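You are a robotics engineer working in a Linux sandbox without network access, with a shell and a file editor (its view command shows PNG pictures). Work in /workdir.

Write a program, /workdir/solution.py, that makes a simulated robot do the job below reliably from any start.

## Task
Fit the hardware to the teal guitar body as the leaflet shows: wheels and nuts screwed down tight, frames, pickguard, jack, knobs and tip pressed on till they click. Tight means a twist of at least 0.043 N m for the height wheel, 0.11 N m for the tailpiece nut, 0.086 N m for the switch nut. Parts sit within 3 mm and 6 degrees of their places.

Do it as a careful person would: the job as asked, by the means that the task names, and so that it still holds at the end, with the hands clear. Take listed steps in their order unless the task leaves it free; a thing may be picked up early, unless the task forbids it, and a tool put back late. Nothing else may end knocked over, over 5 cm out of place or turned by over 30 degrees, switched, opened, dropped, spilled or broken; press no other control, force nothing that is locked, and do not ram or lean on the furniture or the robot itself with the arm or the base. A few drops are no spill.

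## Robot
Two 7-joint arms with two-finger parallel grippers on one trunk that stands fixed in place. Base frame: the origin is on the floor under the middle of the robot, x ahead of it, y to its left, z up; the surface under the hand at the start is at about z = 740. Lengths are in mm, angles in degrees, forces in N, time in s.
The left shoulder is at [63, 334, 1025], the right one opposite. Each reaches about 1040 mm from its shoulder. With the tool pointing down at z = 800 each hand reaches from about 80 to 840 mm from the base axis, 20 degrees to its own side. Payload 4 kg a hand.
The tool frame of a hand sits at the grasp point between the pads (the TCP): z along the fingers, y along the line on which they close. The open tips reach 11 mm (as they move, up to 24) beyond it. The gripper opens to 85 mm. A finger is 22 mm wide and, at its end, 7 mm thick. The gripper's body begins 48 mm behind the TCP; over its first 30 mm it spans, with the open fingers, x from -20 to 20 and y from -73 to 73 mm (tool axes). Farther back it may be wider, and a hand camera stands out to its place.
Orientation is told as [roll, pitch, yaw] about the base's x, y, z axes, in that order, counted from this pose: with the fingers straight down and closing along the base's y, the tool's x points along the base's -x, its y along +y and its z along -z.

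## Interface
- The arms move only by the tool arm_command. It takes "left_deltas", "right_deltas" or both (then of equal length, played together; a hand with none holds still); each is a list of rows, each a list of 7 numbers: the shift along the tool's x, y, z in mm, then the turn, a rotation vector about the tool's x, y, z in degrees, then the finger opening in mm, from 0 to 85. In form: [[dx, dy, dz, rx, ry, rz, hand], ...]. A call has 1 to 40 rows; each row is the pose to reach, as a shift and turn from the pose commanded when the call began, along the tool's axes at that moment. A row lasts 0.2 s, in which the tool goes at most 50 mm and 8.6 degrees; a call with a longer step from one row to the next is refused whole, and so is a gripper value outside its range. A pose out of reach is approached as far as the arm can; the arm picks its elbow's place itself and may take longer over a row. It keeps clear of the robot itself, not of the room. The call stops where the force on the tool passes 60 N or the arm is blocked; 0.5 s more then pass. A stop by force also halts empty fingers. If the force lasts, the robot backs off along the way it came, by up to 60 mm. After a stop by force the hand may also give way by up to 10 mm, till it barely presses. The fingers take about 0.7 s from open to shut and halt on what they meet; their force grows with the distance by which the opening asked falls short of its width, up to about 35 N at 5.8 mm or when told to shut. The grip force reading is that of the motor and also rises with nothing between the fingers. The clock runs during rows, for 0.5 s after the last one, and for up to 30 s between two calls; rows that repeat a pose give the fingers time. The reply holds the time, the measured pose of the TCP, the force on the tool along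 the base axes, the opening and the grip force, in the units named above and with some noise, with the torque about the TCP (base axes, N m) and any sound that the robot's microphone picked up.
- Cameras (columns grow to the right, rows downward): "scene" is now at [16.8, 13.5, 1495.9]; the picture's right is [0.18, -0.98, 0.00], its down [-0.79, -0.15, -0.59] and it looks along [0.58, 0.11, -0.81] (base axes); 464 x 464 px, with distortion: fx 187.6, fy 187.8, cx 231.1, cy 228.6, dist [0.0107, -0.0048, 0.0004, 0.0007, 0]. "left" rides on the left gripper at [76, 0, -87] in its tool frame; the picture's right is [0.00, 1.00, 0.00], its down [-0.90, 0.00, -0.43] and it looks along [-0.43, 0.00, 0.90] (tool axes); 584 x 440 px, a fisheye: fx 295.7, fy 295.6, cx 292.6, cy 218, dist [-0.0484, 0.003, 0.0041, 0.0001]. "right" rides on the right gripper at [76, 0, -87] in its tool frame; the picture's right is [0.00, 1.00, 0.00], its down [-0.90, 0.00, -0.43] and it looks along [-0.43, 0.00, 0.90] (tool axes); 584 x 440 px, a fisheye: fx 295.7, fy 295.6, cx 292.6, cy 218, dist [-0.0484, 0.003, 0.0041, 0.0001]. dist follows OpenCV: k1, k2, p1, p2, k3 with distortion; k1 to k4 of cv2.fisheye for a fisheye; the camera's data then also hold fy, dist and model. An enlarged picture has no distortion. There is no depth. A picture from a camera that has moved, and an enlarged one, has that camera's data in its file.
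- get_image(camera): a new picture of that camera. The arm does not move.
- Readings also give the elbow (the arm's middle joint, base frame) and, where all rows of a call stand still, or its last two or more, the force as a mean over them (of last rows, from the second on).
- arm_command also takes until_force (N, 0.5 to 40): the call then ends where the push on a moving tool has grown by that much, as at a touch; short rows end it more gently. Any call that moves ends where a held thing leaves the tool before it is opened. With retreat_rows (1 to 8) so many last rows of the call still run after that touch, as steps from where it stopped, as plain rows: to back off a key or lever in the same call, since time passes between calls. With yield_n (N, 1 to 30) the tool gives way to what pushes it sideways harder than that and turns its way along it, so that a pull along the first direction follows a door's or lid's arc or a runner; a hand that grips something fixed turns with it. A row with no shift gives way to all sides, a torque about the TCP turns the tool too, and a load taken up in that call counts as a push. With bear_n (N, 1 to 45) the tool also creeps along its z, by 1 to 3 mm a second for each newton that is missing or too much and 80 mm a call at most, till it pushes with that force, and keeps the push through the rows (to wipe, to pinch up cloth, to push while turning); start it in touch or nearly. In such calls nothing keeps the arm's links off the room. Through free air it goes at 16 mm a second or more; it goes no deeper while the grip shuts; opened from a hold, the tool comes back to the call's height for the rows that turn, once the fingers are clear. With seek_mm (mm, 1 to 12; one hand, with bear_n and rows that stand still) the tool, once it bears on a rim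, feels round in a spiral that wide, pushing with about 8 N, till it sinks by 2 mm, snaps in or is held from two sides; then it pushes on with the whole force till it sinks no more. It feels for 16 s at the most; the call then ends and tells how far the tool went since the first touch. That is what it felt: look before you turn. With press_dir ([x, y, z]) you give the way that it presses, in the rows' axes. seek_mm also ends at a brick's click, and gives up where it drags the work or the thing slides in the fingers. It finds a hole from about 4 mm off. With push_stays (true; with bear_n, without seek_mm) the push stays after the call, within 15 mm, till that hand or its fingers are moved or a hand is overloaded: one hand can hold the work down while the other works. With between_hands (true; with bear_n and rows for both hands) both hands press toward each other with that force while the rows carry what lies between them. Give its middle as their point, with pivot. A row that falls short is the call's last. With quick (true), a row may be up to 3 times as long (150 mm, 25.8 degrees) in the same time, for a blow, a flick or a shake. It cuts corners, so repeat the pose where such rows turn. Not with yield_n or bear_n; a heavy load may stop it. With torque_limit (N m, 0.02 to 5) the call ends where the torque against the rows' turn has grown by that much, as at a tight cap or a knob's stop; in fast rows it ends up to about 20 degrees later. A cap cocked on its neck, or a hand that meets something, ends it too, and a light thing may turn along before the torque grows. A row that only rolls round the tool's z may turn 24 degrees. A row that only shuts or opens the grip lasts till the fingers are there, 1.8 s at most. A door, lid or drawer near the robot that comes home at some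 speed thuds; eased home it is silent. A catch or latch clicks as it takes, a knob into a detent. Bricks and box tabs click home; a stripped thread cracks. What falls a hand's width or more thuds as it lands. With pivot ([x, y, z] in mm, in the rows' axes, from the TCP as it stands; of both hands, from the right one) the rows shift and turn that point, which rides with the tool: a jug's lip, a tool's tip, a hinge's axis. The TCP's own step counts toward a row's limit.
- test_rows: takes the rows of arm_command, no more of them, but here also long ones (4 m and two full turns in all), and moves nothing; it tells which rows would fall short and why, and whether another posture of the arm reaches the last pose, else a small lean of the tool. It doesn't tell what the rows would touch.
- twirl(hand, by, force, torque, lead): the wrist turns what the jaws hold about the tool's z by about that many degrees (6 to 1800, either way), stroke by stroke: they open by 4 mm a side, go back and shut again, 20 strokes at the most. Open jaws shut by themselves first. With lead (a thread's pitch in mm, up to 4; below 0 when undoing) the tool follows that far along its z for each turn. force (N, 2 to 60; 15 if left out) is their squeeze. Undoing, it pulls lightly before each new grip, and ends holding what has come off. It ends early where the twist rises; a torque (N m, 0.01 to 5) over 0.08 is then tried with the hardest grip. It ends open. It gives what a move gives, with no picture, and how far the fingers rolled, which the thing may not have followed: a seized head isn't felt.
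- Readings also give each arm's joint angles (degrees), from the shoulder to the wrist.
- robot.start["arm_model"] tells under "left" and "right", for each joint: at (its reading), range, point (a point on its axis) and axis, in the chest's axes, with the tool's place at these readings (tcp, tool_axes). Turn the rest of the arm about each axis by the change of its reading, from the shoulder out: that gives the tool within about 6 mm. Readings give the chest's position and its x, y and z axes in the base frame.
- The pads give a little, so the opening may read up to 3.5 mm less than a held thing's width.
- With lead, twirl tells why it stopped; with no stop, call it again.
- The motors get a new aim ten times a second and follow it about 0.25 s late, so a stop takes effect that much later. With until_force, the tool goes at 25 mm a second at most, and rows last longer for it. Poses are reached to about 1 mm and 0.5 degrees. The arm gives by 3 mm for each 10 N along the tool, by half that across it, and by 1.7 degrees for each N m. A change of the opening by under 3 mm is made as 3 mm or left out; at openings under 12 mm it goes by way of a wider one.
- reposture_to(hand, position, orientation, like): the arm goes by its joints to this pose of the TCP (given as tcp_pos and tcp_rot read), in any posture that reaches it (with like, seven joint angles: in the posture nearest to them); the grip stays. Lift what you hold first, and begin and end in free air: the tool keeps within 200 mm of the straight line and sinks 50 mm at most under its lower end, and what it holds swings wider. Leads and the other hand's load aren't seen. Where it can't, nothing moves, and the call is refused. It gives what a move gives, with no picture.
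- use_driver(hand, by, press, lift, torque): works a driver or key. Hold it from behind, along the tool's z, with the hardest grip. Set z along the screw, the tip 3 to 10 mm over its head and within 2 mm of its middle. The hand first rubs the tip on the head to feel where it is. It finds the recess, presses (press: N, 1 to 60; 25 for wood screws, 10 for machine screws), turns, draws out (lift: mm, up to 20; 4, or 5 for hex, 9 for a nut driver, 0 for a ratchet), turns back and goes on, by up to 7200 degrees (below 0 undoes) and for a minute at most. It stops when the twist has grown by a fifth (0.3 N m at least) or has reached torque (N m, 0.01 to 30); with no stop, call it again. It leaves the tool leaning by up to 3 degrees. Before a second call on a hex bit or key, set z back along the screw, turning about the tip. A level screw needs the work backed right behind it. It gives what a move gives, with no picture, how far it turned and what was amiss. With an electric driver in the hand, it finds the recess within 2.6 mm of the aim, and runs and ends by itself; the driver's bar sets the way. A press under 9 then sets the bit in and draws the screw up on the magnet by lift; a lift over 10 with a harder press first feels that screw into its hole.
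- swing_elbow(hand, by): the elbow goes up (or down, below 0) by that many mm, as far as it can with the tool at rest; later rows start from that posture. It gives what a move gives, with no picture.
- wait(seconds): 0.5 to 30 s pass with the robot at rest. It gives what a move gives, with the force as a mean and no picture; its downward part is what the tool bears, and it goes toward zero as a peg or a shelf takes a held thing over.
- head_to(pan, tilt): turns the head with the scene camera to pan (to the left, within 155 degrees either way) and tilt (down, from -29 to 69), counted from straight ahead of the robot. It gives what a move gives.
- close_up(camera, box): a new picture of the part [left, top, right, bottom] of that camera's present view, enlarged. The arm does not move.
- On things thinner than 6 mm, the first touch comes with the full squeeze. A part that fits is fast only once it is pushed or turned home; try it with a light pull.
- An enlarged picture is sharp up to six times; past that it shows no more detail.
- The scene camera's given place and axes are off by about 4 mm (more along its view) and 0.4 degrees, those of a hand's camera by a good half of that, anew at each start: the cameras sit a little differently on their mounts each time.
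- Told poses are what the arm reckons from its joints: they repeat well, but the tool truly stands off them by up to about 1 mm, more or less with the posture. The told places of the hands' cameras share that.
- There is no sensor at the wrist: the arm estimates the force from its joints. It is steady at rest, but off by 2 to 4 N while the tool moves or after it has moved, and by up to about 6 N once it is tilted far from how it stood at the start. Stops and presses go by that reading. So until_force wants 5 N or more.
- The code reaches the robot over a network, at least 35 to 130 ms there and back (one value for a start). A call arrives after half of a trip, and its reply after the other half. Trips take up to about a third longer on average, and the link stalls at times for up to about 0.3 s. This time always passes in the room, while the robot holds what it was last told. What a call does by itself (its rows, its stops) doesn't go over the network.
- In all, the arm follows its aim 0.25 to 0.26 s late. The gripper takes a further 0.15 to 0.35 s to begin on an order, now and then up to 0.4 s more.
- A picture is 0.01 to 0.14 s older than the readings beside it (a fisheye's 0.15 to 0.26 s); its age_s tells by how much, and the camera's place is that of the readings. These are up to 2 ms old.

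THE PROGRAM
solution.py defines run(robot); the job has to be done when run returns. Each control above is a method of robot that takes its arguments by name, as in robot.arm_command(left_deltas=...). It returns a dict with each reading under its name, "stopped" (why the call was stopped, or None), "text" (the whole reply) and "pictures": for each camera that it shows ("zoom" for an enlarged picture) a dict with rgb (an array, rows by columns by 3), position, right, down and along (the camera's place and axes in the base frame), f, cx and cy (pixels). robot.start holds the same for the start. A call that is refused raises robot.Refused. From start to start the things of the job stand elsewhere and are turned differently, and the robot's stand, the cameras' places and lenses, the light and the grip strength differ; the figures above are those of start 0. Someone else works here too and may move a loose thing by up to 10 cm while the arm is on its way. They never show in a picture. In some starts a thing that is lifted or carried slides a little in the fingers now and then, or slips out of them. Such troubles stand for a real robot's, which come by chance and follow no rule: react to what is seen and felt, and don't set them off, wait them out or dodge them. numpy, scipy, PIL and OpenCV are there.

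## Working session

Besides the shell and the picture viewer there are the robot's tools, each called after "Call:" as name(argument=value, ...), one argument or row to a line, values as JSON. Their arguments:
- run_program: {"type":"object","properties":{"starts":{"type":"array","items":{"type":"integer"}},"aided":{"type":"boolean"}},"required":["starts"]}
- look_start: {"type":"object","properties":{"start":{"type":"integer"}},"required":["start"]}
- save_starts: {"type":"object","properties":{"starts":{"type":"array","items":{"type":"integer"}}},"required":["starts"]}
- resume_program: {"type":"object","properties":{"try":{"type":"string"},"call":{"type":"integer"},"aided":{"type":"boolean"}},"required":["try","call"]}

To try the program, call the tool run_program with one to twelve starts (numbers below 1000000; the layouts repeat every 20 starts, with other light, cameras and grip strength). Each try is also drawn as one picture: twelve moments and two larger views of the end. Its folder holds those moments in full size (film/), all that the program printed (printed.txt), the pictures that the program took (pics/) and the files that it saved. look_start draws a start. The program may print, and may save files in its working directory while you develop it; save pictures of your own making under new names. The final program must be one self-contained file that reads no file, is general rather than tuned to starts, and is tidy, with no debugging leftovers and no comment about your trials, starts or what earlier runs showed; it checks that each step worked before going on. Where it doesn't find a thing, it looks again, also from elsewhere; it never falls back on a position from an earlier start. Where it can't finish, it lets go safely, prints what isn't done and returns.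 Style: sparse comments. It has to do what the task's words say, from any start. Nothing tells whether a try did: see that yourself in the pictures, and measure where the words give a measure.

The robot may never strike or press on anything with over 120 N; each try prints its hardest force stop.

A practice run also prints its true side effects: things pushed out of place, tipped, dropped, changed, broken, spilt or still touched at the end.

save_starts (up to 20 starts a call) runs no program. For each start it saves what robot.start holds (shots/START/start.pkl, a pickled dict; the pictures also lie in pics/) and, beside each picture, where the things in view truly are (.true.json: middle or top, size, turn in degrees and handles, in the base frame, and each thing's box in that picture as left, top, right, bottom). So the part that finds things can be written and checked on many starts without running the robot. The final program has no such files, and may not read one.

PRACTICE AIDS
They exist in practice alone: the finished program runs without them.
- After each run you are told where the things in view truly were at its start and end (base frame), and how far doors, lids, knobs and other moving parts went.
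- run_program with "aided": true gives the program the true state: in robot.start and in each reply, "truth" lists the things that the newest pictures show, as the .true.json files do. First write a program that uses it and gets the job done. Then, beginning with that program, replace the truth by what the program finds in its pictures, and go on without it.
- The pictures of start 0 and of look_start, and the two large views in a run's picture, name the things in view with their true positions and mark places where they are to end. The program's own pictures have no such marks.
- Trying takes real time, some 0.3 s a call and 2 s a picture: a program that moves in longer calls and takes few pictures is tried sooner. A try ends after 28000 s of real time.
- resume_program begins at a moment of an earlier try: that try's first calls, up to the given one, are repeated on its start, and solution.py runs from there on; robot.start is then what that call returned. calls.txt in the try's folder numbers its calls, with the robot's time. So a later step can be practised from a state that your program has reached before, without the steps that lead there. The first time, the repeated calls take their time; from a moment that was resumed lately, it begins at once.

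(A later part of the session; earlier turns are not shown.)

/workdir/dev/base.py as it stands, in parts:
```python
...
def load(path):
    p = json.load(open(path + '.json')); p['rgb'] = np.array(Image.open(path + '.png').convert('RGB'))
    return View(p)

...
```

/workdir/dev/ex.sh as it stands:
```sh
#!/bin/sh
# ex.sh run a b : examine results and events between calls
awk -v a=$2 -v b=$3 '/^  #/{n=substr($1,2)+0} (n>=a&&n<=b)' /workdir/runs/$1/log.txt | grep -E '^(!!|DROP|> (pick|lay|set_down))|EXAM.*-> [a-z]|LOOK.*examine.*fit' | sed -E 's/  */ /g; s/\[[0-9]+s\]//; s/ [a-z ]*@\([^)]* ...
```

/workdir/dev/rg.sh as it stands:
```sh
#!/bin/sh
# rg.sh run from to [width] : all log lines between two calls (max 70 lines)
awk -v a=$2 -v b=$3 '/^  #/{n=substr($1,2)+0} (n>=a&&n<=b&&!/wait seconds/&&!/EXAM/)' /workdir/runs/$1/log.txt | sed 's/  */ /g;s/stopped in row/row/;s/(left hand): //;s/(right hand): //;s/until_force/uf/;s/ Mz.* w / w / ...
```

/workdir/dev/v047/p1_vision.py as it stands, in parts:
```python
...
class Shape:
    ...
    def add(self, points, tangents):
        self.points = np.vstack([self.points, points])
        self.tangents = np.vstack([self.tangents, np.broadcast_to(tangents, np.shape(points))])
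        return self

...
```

View /workdir/pics/t1.png

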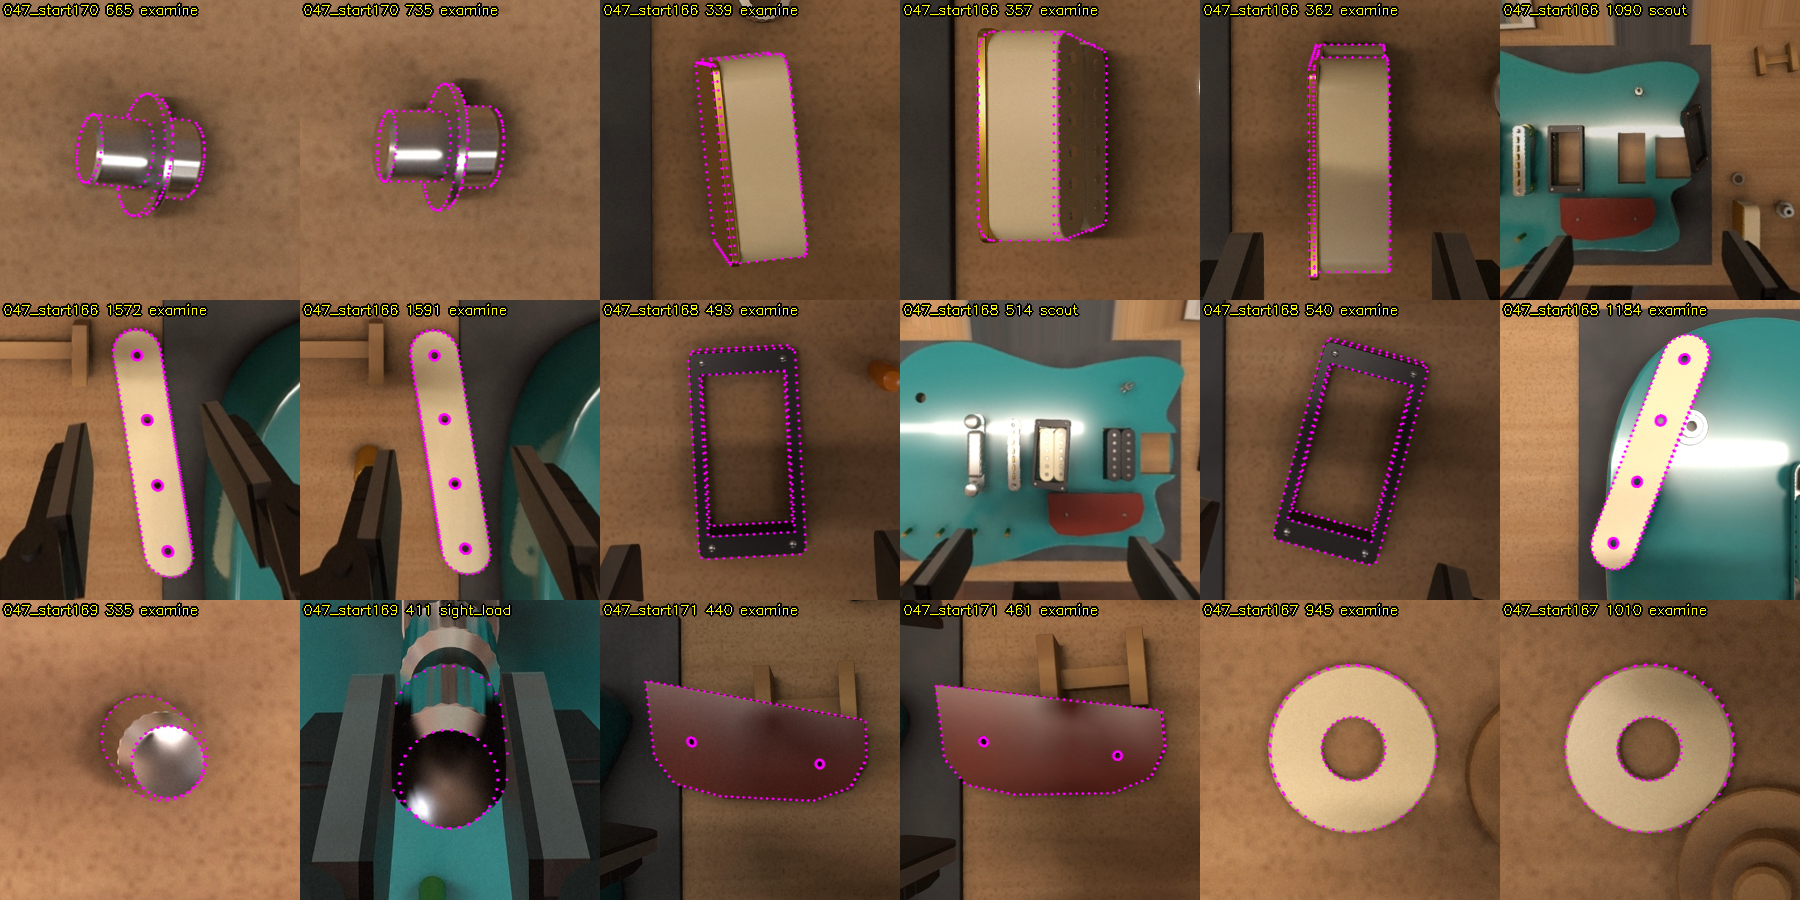

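```bash
cd /workdir/dev; for a in "167 940 1110" "168 1180 1330" "166 1570 1620"; do set -- $a; ./rg.sh 047_start$1 $2 $3 135 | grep -B4 '^!! pick' | grep -E 'uf=9|2r w0' | cut -d' ' -f2,4-; done;  ./ex.sh 047_start168 1170 1240 105; python3 - <<'E'
import pickle,glob,json
s=set()
for f in glob.glob('/workdir/shots/*/pics/*.true.json'):
    d=json.load(open(f)); d=d if isinstance(d,list) else d.get('things',d)
    for t in d:
        if 'rest' in t['name'] or 'peg' in t['name'] or 'stand' in t['name']: s.add((t['name'],str(t.get('size'))))
print(s)
E
```

```text
#948 r 7r w45 uf=9 > 727.3 -378.3 763.3 | 0.1 10.1 -135.0 F -0.7 0.7 1.2 w 45.2 1.0 
#949 r 2r w0 > 728.0 -377.6 767.4 | -0.1 9.9 -135.0 F 0.1 0.4 1.3 w 0.0 19.9  row 2 the held thing left the tool
#970 r 7r w45 uf=9 > 731.0 -381.1 763.4 | 0.1 9.8 -105.1 F 0.0 -1.4 1.3 w 44.8 0.1 
#971 r 2r w0 > 732.1 -381.0 766.9 | 0.0 10.0 -105.1 F 1.3 -0.4 0.7 w 0.0 20.3  row 2 the held thing left the tool
#992 r 7r w45 uf=9 > 734.6 -379.8 765.4 | 5.9 6.8 -150.0 F -0.4 0.2 2.7 w 45.6 0.5 
#993 r 2r w0 > 735.8 -380.1 766.3 | 6.3 7.1 -149.7 F -0.8 1.3 5.8 w 0.0 20.2 
#1014 r 7r w45 uf=9 > 744.6 -404.2 775.6 | -1.5 8.0 134.9 F -0.1 1.2 0.1 w 45.2 0.4  row 7 TOUCH
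#1188 l 7r w44 uf=9 > 609.5 196.3 818.1 | 20.7 0.2 159.0 F -4.9 -1.1 1.4 w 44.5 0.1  row 7 TOUCH
#1195 l 7r w44 uf=9 > 609.4 195.0 817.2 | 17.9 0.1 159.0 F -3.8 -0.5 1.2 w 44.5 0.2 
#1196 l 2r w0 > 609.0 194.4 815.4 | 18.0 0.1 158.9 F -4.2 -2.9 -2.5 w 0.0 23.8 
#1214 l 7r w44 uf=9 > 567.2 207.2 811.9 | 1.8 -0.4 160.0 F -2.6 -0.4 -1.7 w 44.5 0.1 
#1215 l 2r w0 > 567.7 206.3 814.8 | 1.9 -0.1 160.0 F -1.9 -4.0 0.9 w 0.0 23.3 
#1233 l 7r w44 uf=9 > 615.9 195.1 814.5 | 3.2 -7.8 153.9 F -1.0 -1.0 -1.5 w 44.5 0.1 
#1234 l 2r w0 > 615.8 194.1 816.5 | 3.2 -7.7 153.5 F -3.0 -1.1 -0.6 w 0.0 22.7  row 2 the held thing left the tool
#1575 l 7r w44 uf=9 > 719.9 215.3 771.4 | 5.4 -1.0 -170.9 F -0.6 0.5 2.2 w 43.2 0.6  row 7 TOUCH
#1584 l 7r w44 uf=9 > 719.9 217.4 773.2 | 9.4 -1.0 -171.0 F -2.0 -0.3 2.0 w 44.0 0.4  row 7 TOUCH
#1593 l 7r w44 uf=9 > 698.9 211.6 765.0 | 5.4 -4.1 -171.6 F -1.6 1.2 3.8 w 44.3 0.5 
#1594 l 2r w0 > 700.1 212.8 768.1 | 5.2 -4.0 -171.3 F -0.9 1.6 5.6 w 0.0 27.8 
#1614 l 7r w44 uf=9 > 720.3 213.9 764.6 | 5.7 -1.1 -171.8 F 0.1 0.1 2.3 w 44.3 0.2 
#1615 l 2r w0 > 721.3 216.4 767.2 | 5.9 -0.8 -171.5 F -0.6 3.3 5.0 w 0.0 27.7 
DROP control plate[583.4 179.1 815. ] rel [ 35. 148. 28.]
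!! insert ('dropped')
 1183 conte:0.85 conte:0.85 fit 0.68 trust 0.98 nov 0.96 slant 21 = control plate[606. 187. 793.3]
> pick left control plate[606. 187. 793.3]
 1186 conte:0.88 conte:0.88 fit 0.52 trust 0.89 nov 0.91 slant 21 = control plate[606.4 188.1 795. ]
!! pick ('the fingers met something beside the control plate')
> pick left control plate[606.4 188.1 795. ]
 1193 conte:0.88 conte:0.88 fit 0.45 trust 0.84 nov 0.87 slant 18 = control plate[606.7 188.2 795.3]
!! pick ('the fingers did not close on the control plate')
 1209 conte:0.85 conte:0.85 fit 0.41 trust 0.78 nov 1.00 slant 0 = control plate[607.7 191.3 787. ]
> pick left control plate[607.7 191.3 787. ]
 1212 conte:0.86 conte:0.86 fit 0.75 trust 0.92 nov 0.94 slant 2 = control plate[608.6 191.7 789.2]
!! pick ('the fingers did not close on the control plate')
 1228 conte:0.82 conte:0.82 fit 0.33 trust 0.62 nov 1.00 slant 0 = control plate[610.6 195.6 787. ]
> pick left control plate[610.6 195.6 787. ]
 1231 conte:0.88 conte:0.88 fit 0.59 trust 0.70 nov 0.89 slant 3 = control plate[611.8 195.4 790.6]
!! pick ('the fingers did not close on the control plate')
set()
```

```bash
cd /workdir; ls; ls dev; wc dev/p*.py
```

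```text
__pycache__
dev
pics
runs
shots
solution.py
start0
M_left.pkl
M_right.pkl
ba.py
ba2.py
base.py
bodies.pkl
bodyfind.py
ca.py
cal0.pkl
cl.sh
dbg.py
dims.py
ds.py
e1.py
e2.py
e3.py
e4.py
e5.py
e6.py
e7.py
e8.py
ed.py
ev.sh
ex.py
ex.sh
fake.py
fe.py
fl.py
hd.py
hook.py
ih.py
ir.py
lg.sh
mk.sh
nt.py
p1_vision.py
p2_models.py
p3_arm.py
p4_bench.py
p5_job.py
q7.py
rec.py
rg.sh
rz.py
sc.py
sm.py
st.py
t.py
t2.py
t3.py
tc.sh
th.py
tl.py
tn.py
tr.py
truth0.pkl
v023
v032
v037
v047
vs.py
vw.py
x1.py
x2.py
x3.py
x4.py
x5.py
x6.py
x7.py
x8.py
x9.py
  403  2009 17266 dev/p1_vision.py
  316  2303 16182 dev/p2_models.py
  188  1057  9675 dev/p3_arm.py
  256  1660 14039 dev/p4_bench.py
  580  3494 31168 dev/p5_job.py
 1743 10523 88330 total
```

```bash
cd /workdir/dev; cat p4_bench.py
```

```text
# ---------------------------------------------------------------- the bench

class Part:
    def __init__(self, kind, frame):
        self.kind, self.frame = kind, frame
        self.paleness = np.inf  # measured while it stands as it came; one that was handled keeps its turn
        self.trust = 1.0  # how clearly it was seen
        self.ready = True  # whether it is held well enough to be put in its place

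    def middle(self):
        return carry(self.frame, [0, 0, self.kind.height / 2])

    def tilt(self):
        return min(self.kind.tilts, key=lambda tilt: abs(tilt - tilt_of(self.frame)))

    def handicap(self):
        """A toppled slender part shows little but straight edges, which many things have."""
        return 0.1 * bool(self.kind.slender and self.tilt())

    def skin(self):
        return carry(self.frame, self.kind.skin)

    def tone(self, plan):
        """Its lightness against the surroundings, its redness and its yellowness."""
        points = carry(self.frame, 0.8 * at_height(circle(self.kind.width / 2), self.kind.height))
        light, red, yellow = np.median(plan.tones(points), 0)
        return light - np.percentile(plan.tone[[0, -1], :, 0], 70), red, yellow

    def covers(self, *points):
        hull = hull_of(self.skin())
        return any(depth_in(hull, point) > -3 for point in points)

    def distance(self, frame):
        """How far its farthest point is from where it would be at the frame."""
        twins = swung(frame, range(0, 360, self.kind.period or 3))
        return min(norm(carry(twin, self.kind.skin) - self.skin()).max() for twin in twins)

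    def perched(self, plan):
        """The (score, part) that matches best nearby at any height and slant, as when it lies on other things."""
        part, kind = self, self.kind
        steps = [10, 14, *np.divide((500, 200), kind.radius)] if kind.period else [7, 14, 14, 0]
        moves = np.array(list(itertools.product(*((0, -step, step) if step else [0] for step in steps))))
        for size in (1, 1, 0.5, 0.5, 0.25, 0.25):
            middle = part.middle()
            frames = [pose(middle + rise * unit(plan.eye - middle), axes=turn(part.frame[:3, :3] @ angles))
                      @ pose(-middle) @ part.frame for rise, *angles in size * moves]
            score, frame = plan.scan(kind.shape, frames, 8 * size, max(0.5 + kind.radius / 150, 2.4 * size))[0]
            part = Part(kind, frame)
        return score, part


def depth_on(frame, outline, place):
    return depth_in(outline, carry(inverse(frame), [*place[:2], frame[2, 3]]))


class Bench:
    """What has been seen so far, and the room that it leaves."""

    def __init__(self):
        self.body = self.mat = self.leaflet = None
        self.loose, self.origins = [], []  # where the parts lie, and where they lay at first
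        self.fitted, self.placed = [], None  # in the body's frame; the placed part is not fastened yet
        self.refuted, self.tried = [], []  # finds that were not borne out, and hand frames that failed to grip
        self.before, self.after = [], None  # the head's views at the start, at the last pick and after a loss
        self.upset = set()  # kinds that may no longer lie the way they came

    def mounted(self):
        return self.fitted + [self.placed] * bool(self.placed)

    def shape(self):
        shape = body_shape()
        for part in self.mounted():
            shape.join(part.kind.shape, part.frame)
        return shape

    def floor(self, place):
        if depth_on(self.body, OUTLINE, place) > 0:
            return TABLE + BODY_HEIGHT
        return TABLE + 3 * (depth_on(self.mat, MAT, place) > 0)

    def level(self, place):
        """The height at which a small thing lies there: on the floor or on a flat part."""
        tops = [carry(self.body, part.skin())[:, 2].max() for part in self.fitted
                if part.kind in (PICKUP, GUARD, PLATE, RING) and depth_on(self.body, hull_of(part.skin()), place) > -2]
        return max(tops, default=self.floor(place))

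    def stand(self, part):
        return part.kind.stand * (part.frame[2, 3] > self.floor(part.middle()) + 6)

    def refute(self, part):
        self.loose.remove(part)
        self.refuted += [part] * bool(part.trust < 1)

    def novelty(self, part):
        """The share of a supposed part that was not there before the last loss."""
        points, on_body = part.skin(), self.floor(part.middle()) > TABLE + 9
        return min((norm(view.tones(points) - (self.after or view).tones(points)) > 0.12).mean()
                   for view in self.before[:1 + on_body])

    def credit(self, part):
        """What speaks for or against a supposed part, besides its edges."""
        refuted = sum(other.kind is part.kind and other.covers(part.middle()) for other in self.refuted)
        stayed = any(other.kind is part.kind and other.covers(part.middle()) for other in self.origins)
        return 0.4 * (max(self.novelty(part), 0.7 * stayed) - 0.5) * bool(self.after) - 0.12 * refuted

    def taken(self, part):
        """Whether something else that is known accounts for a supposed part."""
        middle, others = part.middle(), [other for other in self.loose if other.kind is not part.kind]
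        others += [Part(other.kind, self.body @ other.frame) for other in self.mounted()]
        if self.novelty(part) < 0.4:
            return any(other.covers(middle) for other in others)
        return any(norm(other.middle() - middle) + 2 * abs(other.kind.radius - part.kind.radius) < 15 for other in others)

    def screens(self, point, eye):
        point, eye = carry(inverse(self.leaflet), [point, eye])
        return LEAFLET_BULK.hides(point[None], eye)[0]

    def stands(self):
        return [part.skin() + 2 * UP for part in self.origins if part.kind.stand]

    def obstacles(self, without=None):
        if self.leaflet is None:
            return np.zeros((0, 3))
        on_body = np.vstack([BODY_SKIN, *(part.skin() for part in self.mounted())])
        stands = [stand for stand in self.stands() if not (without and without.covers(*stand[::9]))]
        return np.vstack([carry(self.body, on_body), carry(self.leaflet, LEAFLET_SKIN), *stands,
                          *(part.skin() for part in self.loose if part is not without)])

    def bumps(self, without=None):
        """Points on all that ends the free and level ground."""
        lines = [(self.mat, MAT), *((self.body, outline) for outline in (OUTLINE, *HOLLOWS))]
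        obstacles = self.obstacles(without)
        return np.vstack([obstacles[abs(obstacles[:, 2] - self.body[2, 3]) > 1], *self.stands(),
                          *(carry(frame, at_height(border(line, 4), 0)) for frame, line in lines)])[:, :2]

    def bounds(self):
        """What limits the room for setting things down, and the places that are known to bear them."""
        known = hull_of(np.vstack([carry(self.mat, at_height(MAT, 0)), *(part.skin() for part in self.origins)]))
        places = [place for place in spread(known, 12) if all(depth_on(self.body, pit, place) < 0 for pit in HOLLOWS)]
        return KDTree(np.vstack([self.bumps(), border(known, 4)])), np.array(places)

    def way(self, arm, goal, opening):
        """Frames that lead a hand to the goal, clear of everything; a part is carried low."""
        boxes, obstacles = arm.boxes(opening), self.obstacles()
        room, step = (14, 30) if arm.load else (25, 45)
        ends = (arm.aim, goal)
        options = []
        for margin, pull in itertools.product((room, 3), (None, 0, 70, 140)):
            if options and pull is None:
                break
            stops = list(ends)
            if pull is not None:
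                distance = max(330, min(arm.polar(end)[1] for end in ends) - pull)
                stops[1:1] = [pose([*arm.outward(end[:3, 3]) * (distance - arm.polar(end)[1]), 0]) @ end for end in ends]
            level = [arm.aim] + [frame for a, b in zip(stops, stops[1:]) for frame in arm.route(a, b, step)]
            heights = []
            for frame in level:
                nearby = around(obstacles, frame[:3, 3], 260)
                lift = TABLE + 30 - lowest(frame, boxes)
                frame = raised(frame, lift if arm.load else max(lift, 0))
                gap = min(margin, *(norm(frame[:2, 3] - end[:2, 3]) / 6 for end in ends))
                while clearance(raised(frame, gap - margin), boxes, nearby) < gap:
                    frame = raised(frame, 6)
                heights.append(frame[2, 3])
            heights = np.array([max(heights[max(0, n - 1):n + 2]) for n in range(len(level))])
            heights = np.minimum(np.maximum.accumulate(heights), np.maximum.accumulate(heights[::-1])[::-1])
            frames = [arm.aim]
            for frame in [raised(frame, z - frame[2, 3]) for frame, z in zip(level, heights)] + [goal]:
                frames += between(frames[-1], frame, step + 3, 8.2)
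            if all(arm.stretch(frame) < max(728, arm.stretch(arm.aim) + 1) for frame in frames):
                options.append((len(frames) + heights.max() / 10, frames[1:]))
                if heights.max() < max(TABLE + 150, arm.aim[2, 3] + 1, goal[2, 3] + 1):
                    break
        if not options:
            raise Setback(f"the {arm.side} arm has no free way")
        return cheapest_first(options)[0][1]

    def vantage(self, arm, middle, height):
        """The (cost, hand frame) from which the arm's camera looks down on a place best."""
        options, obstacles = [(np.inf, None)], around(self.obstacles(), middle, 500)
        for lean in (0, 8, 16, 24, 32, -8, -16):
            for yaw in range(0, 360, 15):
                axes = attitude(yaw_of(self.body) + yaw, arm.outward(middle) * lean)
                sight = axes @ unit(np.array([0.2, 0, -1]))
                hand = pose(middle + sight * height / sight[2] - axes @ arm.mount[:3, 3], axes=axes)
                if arm.reaches(hand) and clearance(hand, arm.boxes(85), obstacles) > 35:
                    turning = abs(arm.polar(hand)[3] - arm.polar(arm.frame)[3])
                    slant = np.degrees(np.arccos(-sight[2]))
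                    options.append((slant + 0.3 * abs(wrap(yaw, 180)) + 0.3 * abs(lean) + 0.03 * turning, hand))
        return cheapest_first(options)[0]

    def standing(self, place, floor, without=None):
        """The obstacles that stand higher than the floor around a place."""
        obstacles = around(self.obstacles(without), place, 300)
        return obstacles[obstacles[:, 2] > floor + 1.5]

    def settings(self, arm, load, width, frames, drop=0):
        """Those of the frames at which the arm can set its load down, the easiest first."""
        floor = self.floor(frames[0][:3, 3])
        obstacles = self.standing(frames[0][:3, 3], floor)
        boxes, options = hand_boxes(width, width + 7), []
        for frame in frames:
            hand = frame @ inverse(load.frame)
            if tilt_of(hand) < STEEPEST + 3 and arm.works_at(hand):
                room = clearance(hand, boxes, obstacles)
                if room > 0.5 and lowest(hand, boxes) > floor - 2.5 - drop:
                    options.append((arm.effort(hand) + max(0, 5 - room), frame))
        return [frame for _, frame in cheapest_first(options)]

    def seatings(self, arm, load, width, site):
        yaws = np.arange(0, 360, site.kind.period or 15) + (0 if site.kind.period else yaw_of(load.frame))
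        return self.settings(arm, load, width, swung(self.body @ site.frame(site.caught), yaws))

    def marks(self, site):
        """The edges on the body that a site's part has to meet."""
        hull = carry(site.frame(0), at_height(site.kind.hull, 0))[:, :2]
        return self.shape().only(lambda point: depth_in(hull, point) > -3)

    def peek(self, arm, hand, site):
        """A frame near the given one, from which neither the load nor the fingers hide the site."""
        marks = carry(self.body, self.marks(site).points)
        screen = gripper_shape(arm.width).join(arm.load.kind.shape, arm.load.frame)
        options, obstacles = [], around(self.obstacles(), hand[:3, 3], 260)
        for shift in grid((0, 15, 30, 50), (0, -25, 25, -50, 50)):
            frame = pose(turn([0, 0, yaw_of(hand)]) @ [*shift, 0]) @ hand
            if not shift.any() or arm.reaches(frame) and clearance(frame, arm.boxes(0), obstacles) > 6:
                points = carry(inverse(frame), marks)
                seen = ~screen.hides(points, arm.mount[:3, 3]) & (project(arm.lens, arm.mount, points)[:, 1] > 5)
                options.append((seen.mean() - norm(shift) / 200, frame))
        return best_of(options)[1]

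    def grasp(self, arm, part, site):
        """The (cost, hand frame in the part's frame, width, opening) by which the arm best takes a part."""
        kind, tilt = part.kind, part.tilt()
        floor = (self.floor if kind.large else self.level)(part.middle())
        obstacles = self.standing(part.middle(), floor, part)
        best = (np.inf, None, 0, 0)
        for cost, hold, width in kind.rescues(tilt) if tilt else kind.grasps(self.stand(part)):
            hand = part.frame @ hold
            if cost >= best[0]:
                break
            if not arm.works_at(hand):
                continue
            for opening in (width + GAPE, width + GAPE / 2):
                boxes = hand_boxes(width, opening)
                room = min(clearance(hand, boxes, obstacles), lowest(hand, boxes[2:]) - floor)
                cost += 3 * np.clip(5 - room, 0, 5)
                if room > 1:
                    break
            cost += arm.effort(hand) + 3 * max(0, floor - 3 - lowest(hand, boxes))
            cost += 8 * sum(angle_between(hand, other) + 3 * norm((hand - other)[:3, 3]) < 40 for other in self.tried)
            if room > 1 and cost < best[0]:
                cost += 0 if tilt or self.seatings(arm, Part(kind, inverse(hold)), width, site) else DETOUR
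                best = cheapest_first([best, (cost, hold, width, opening)])[0]
        return best
```

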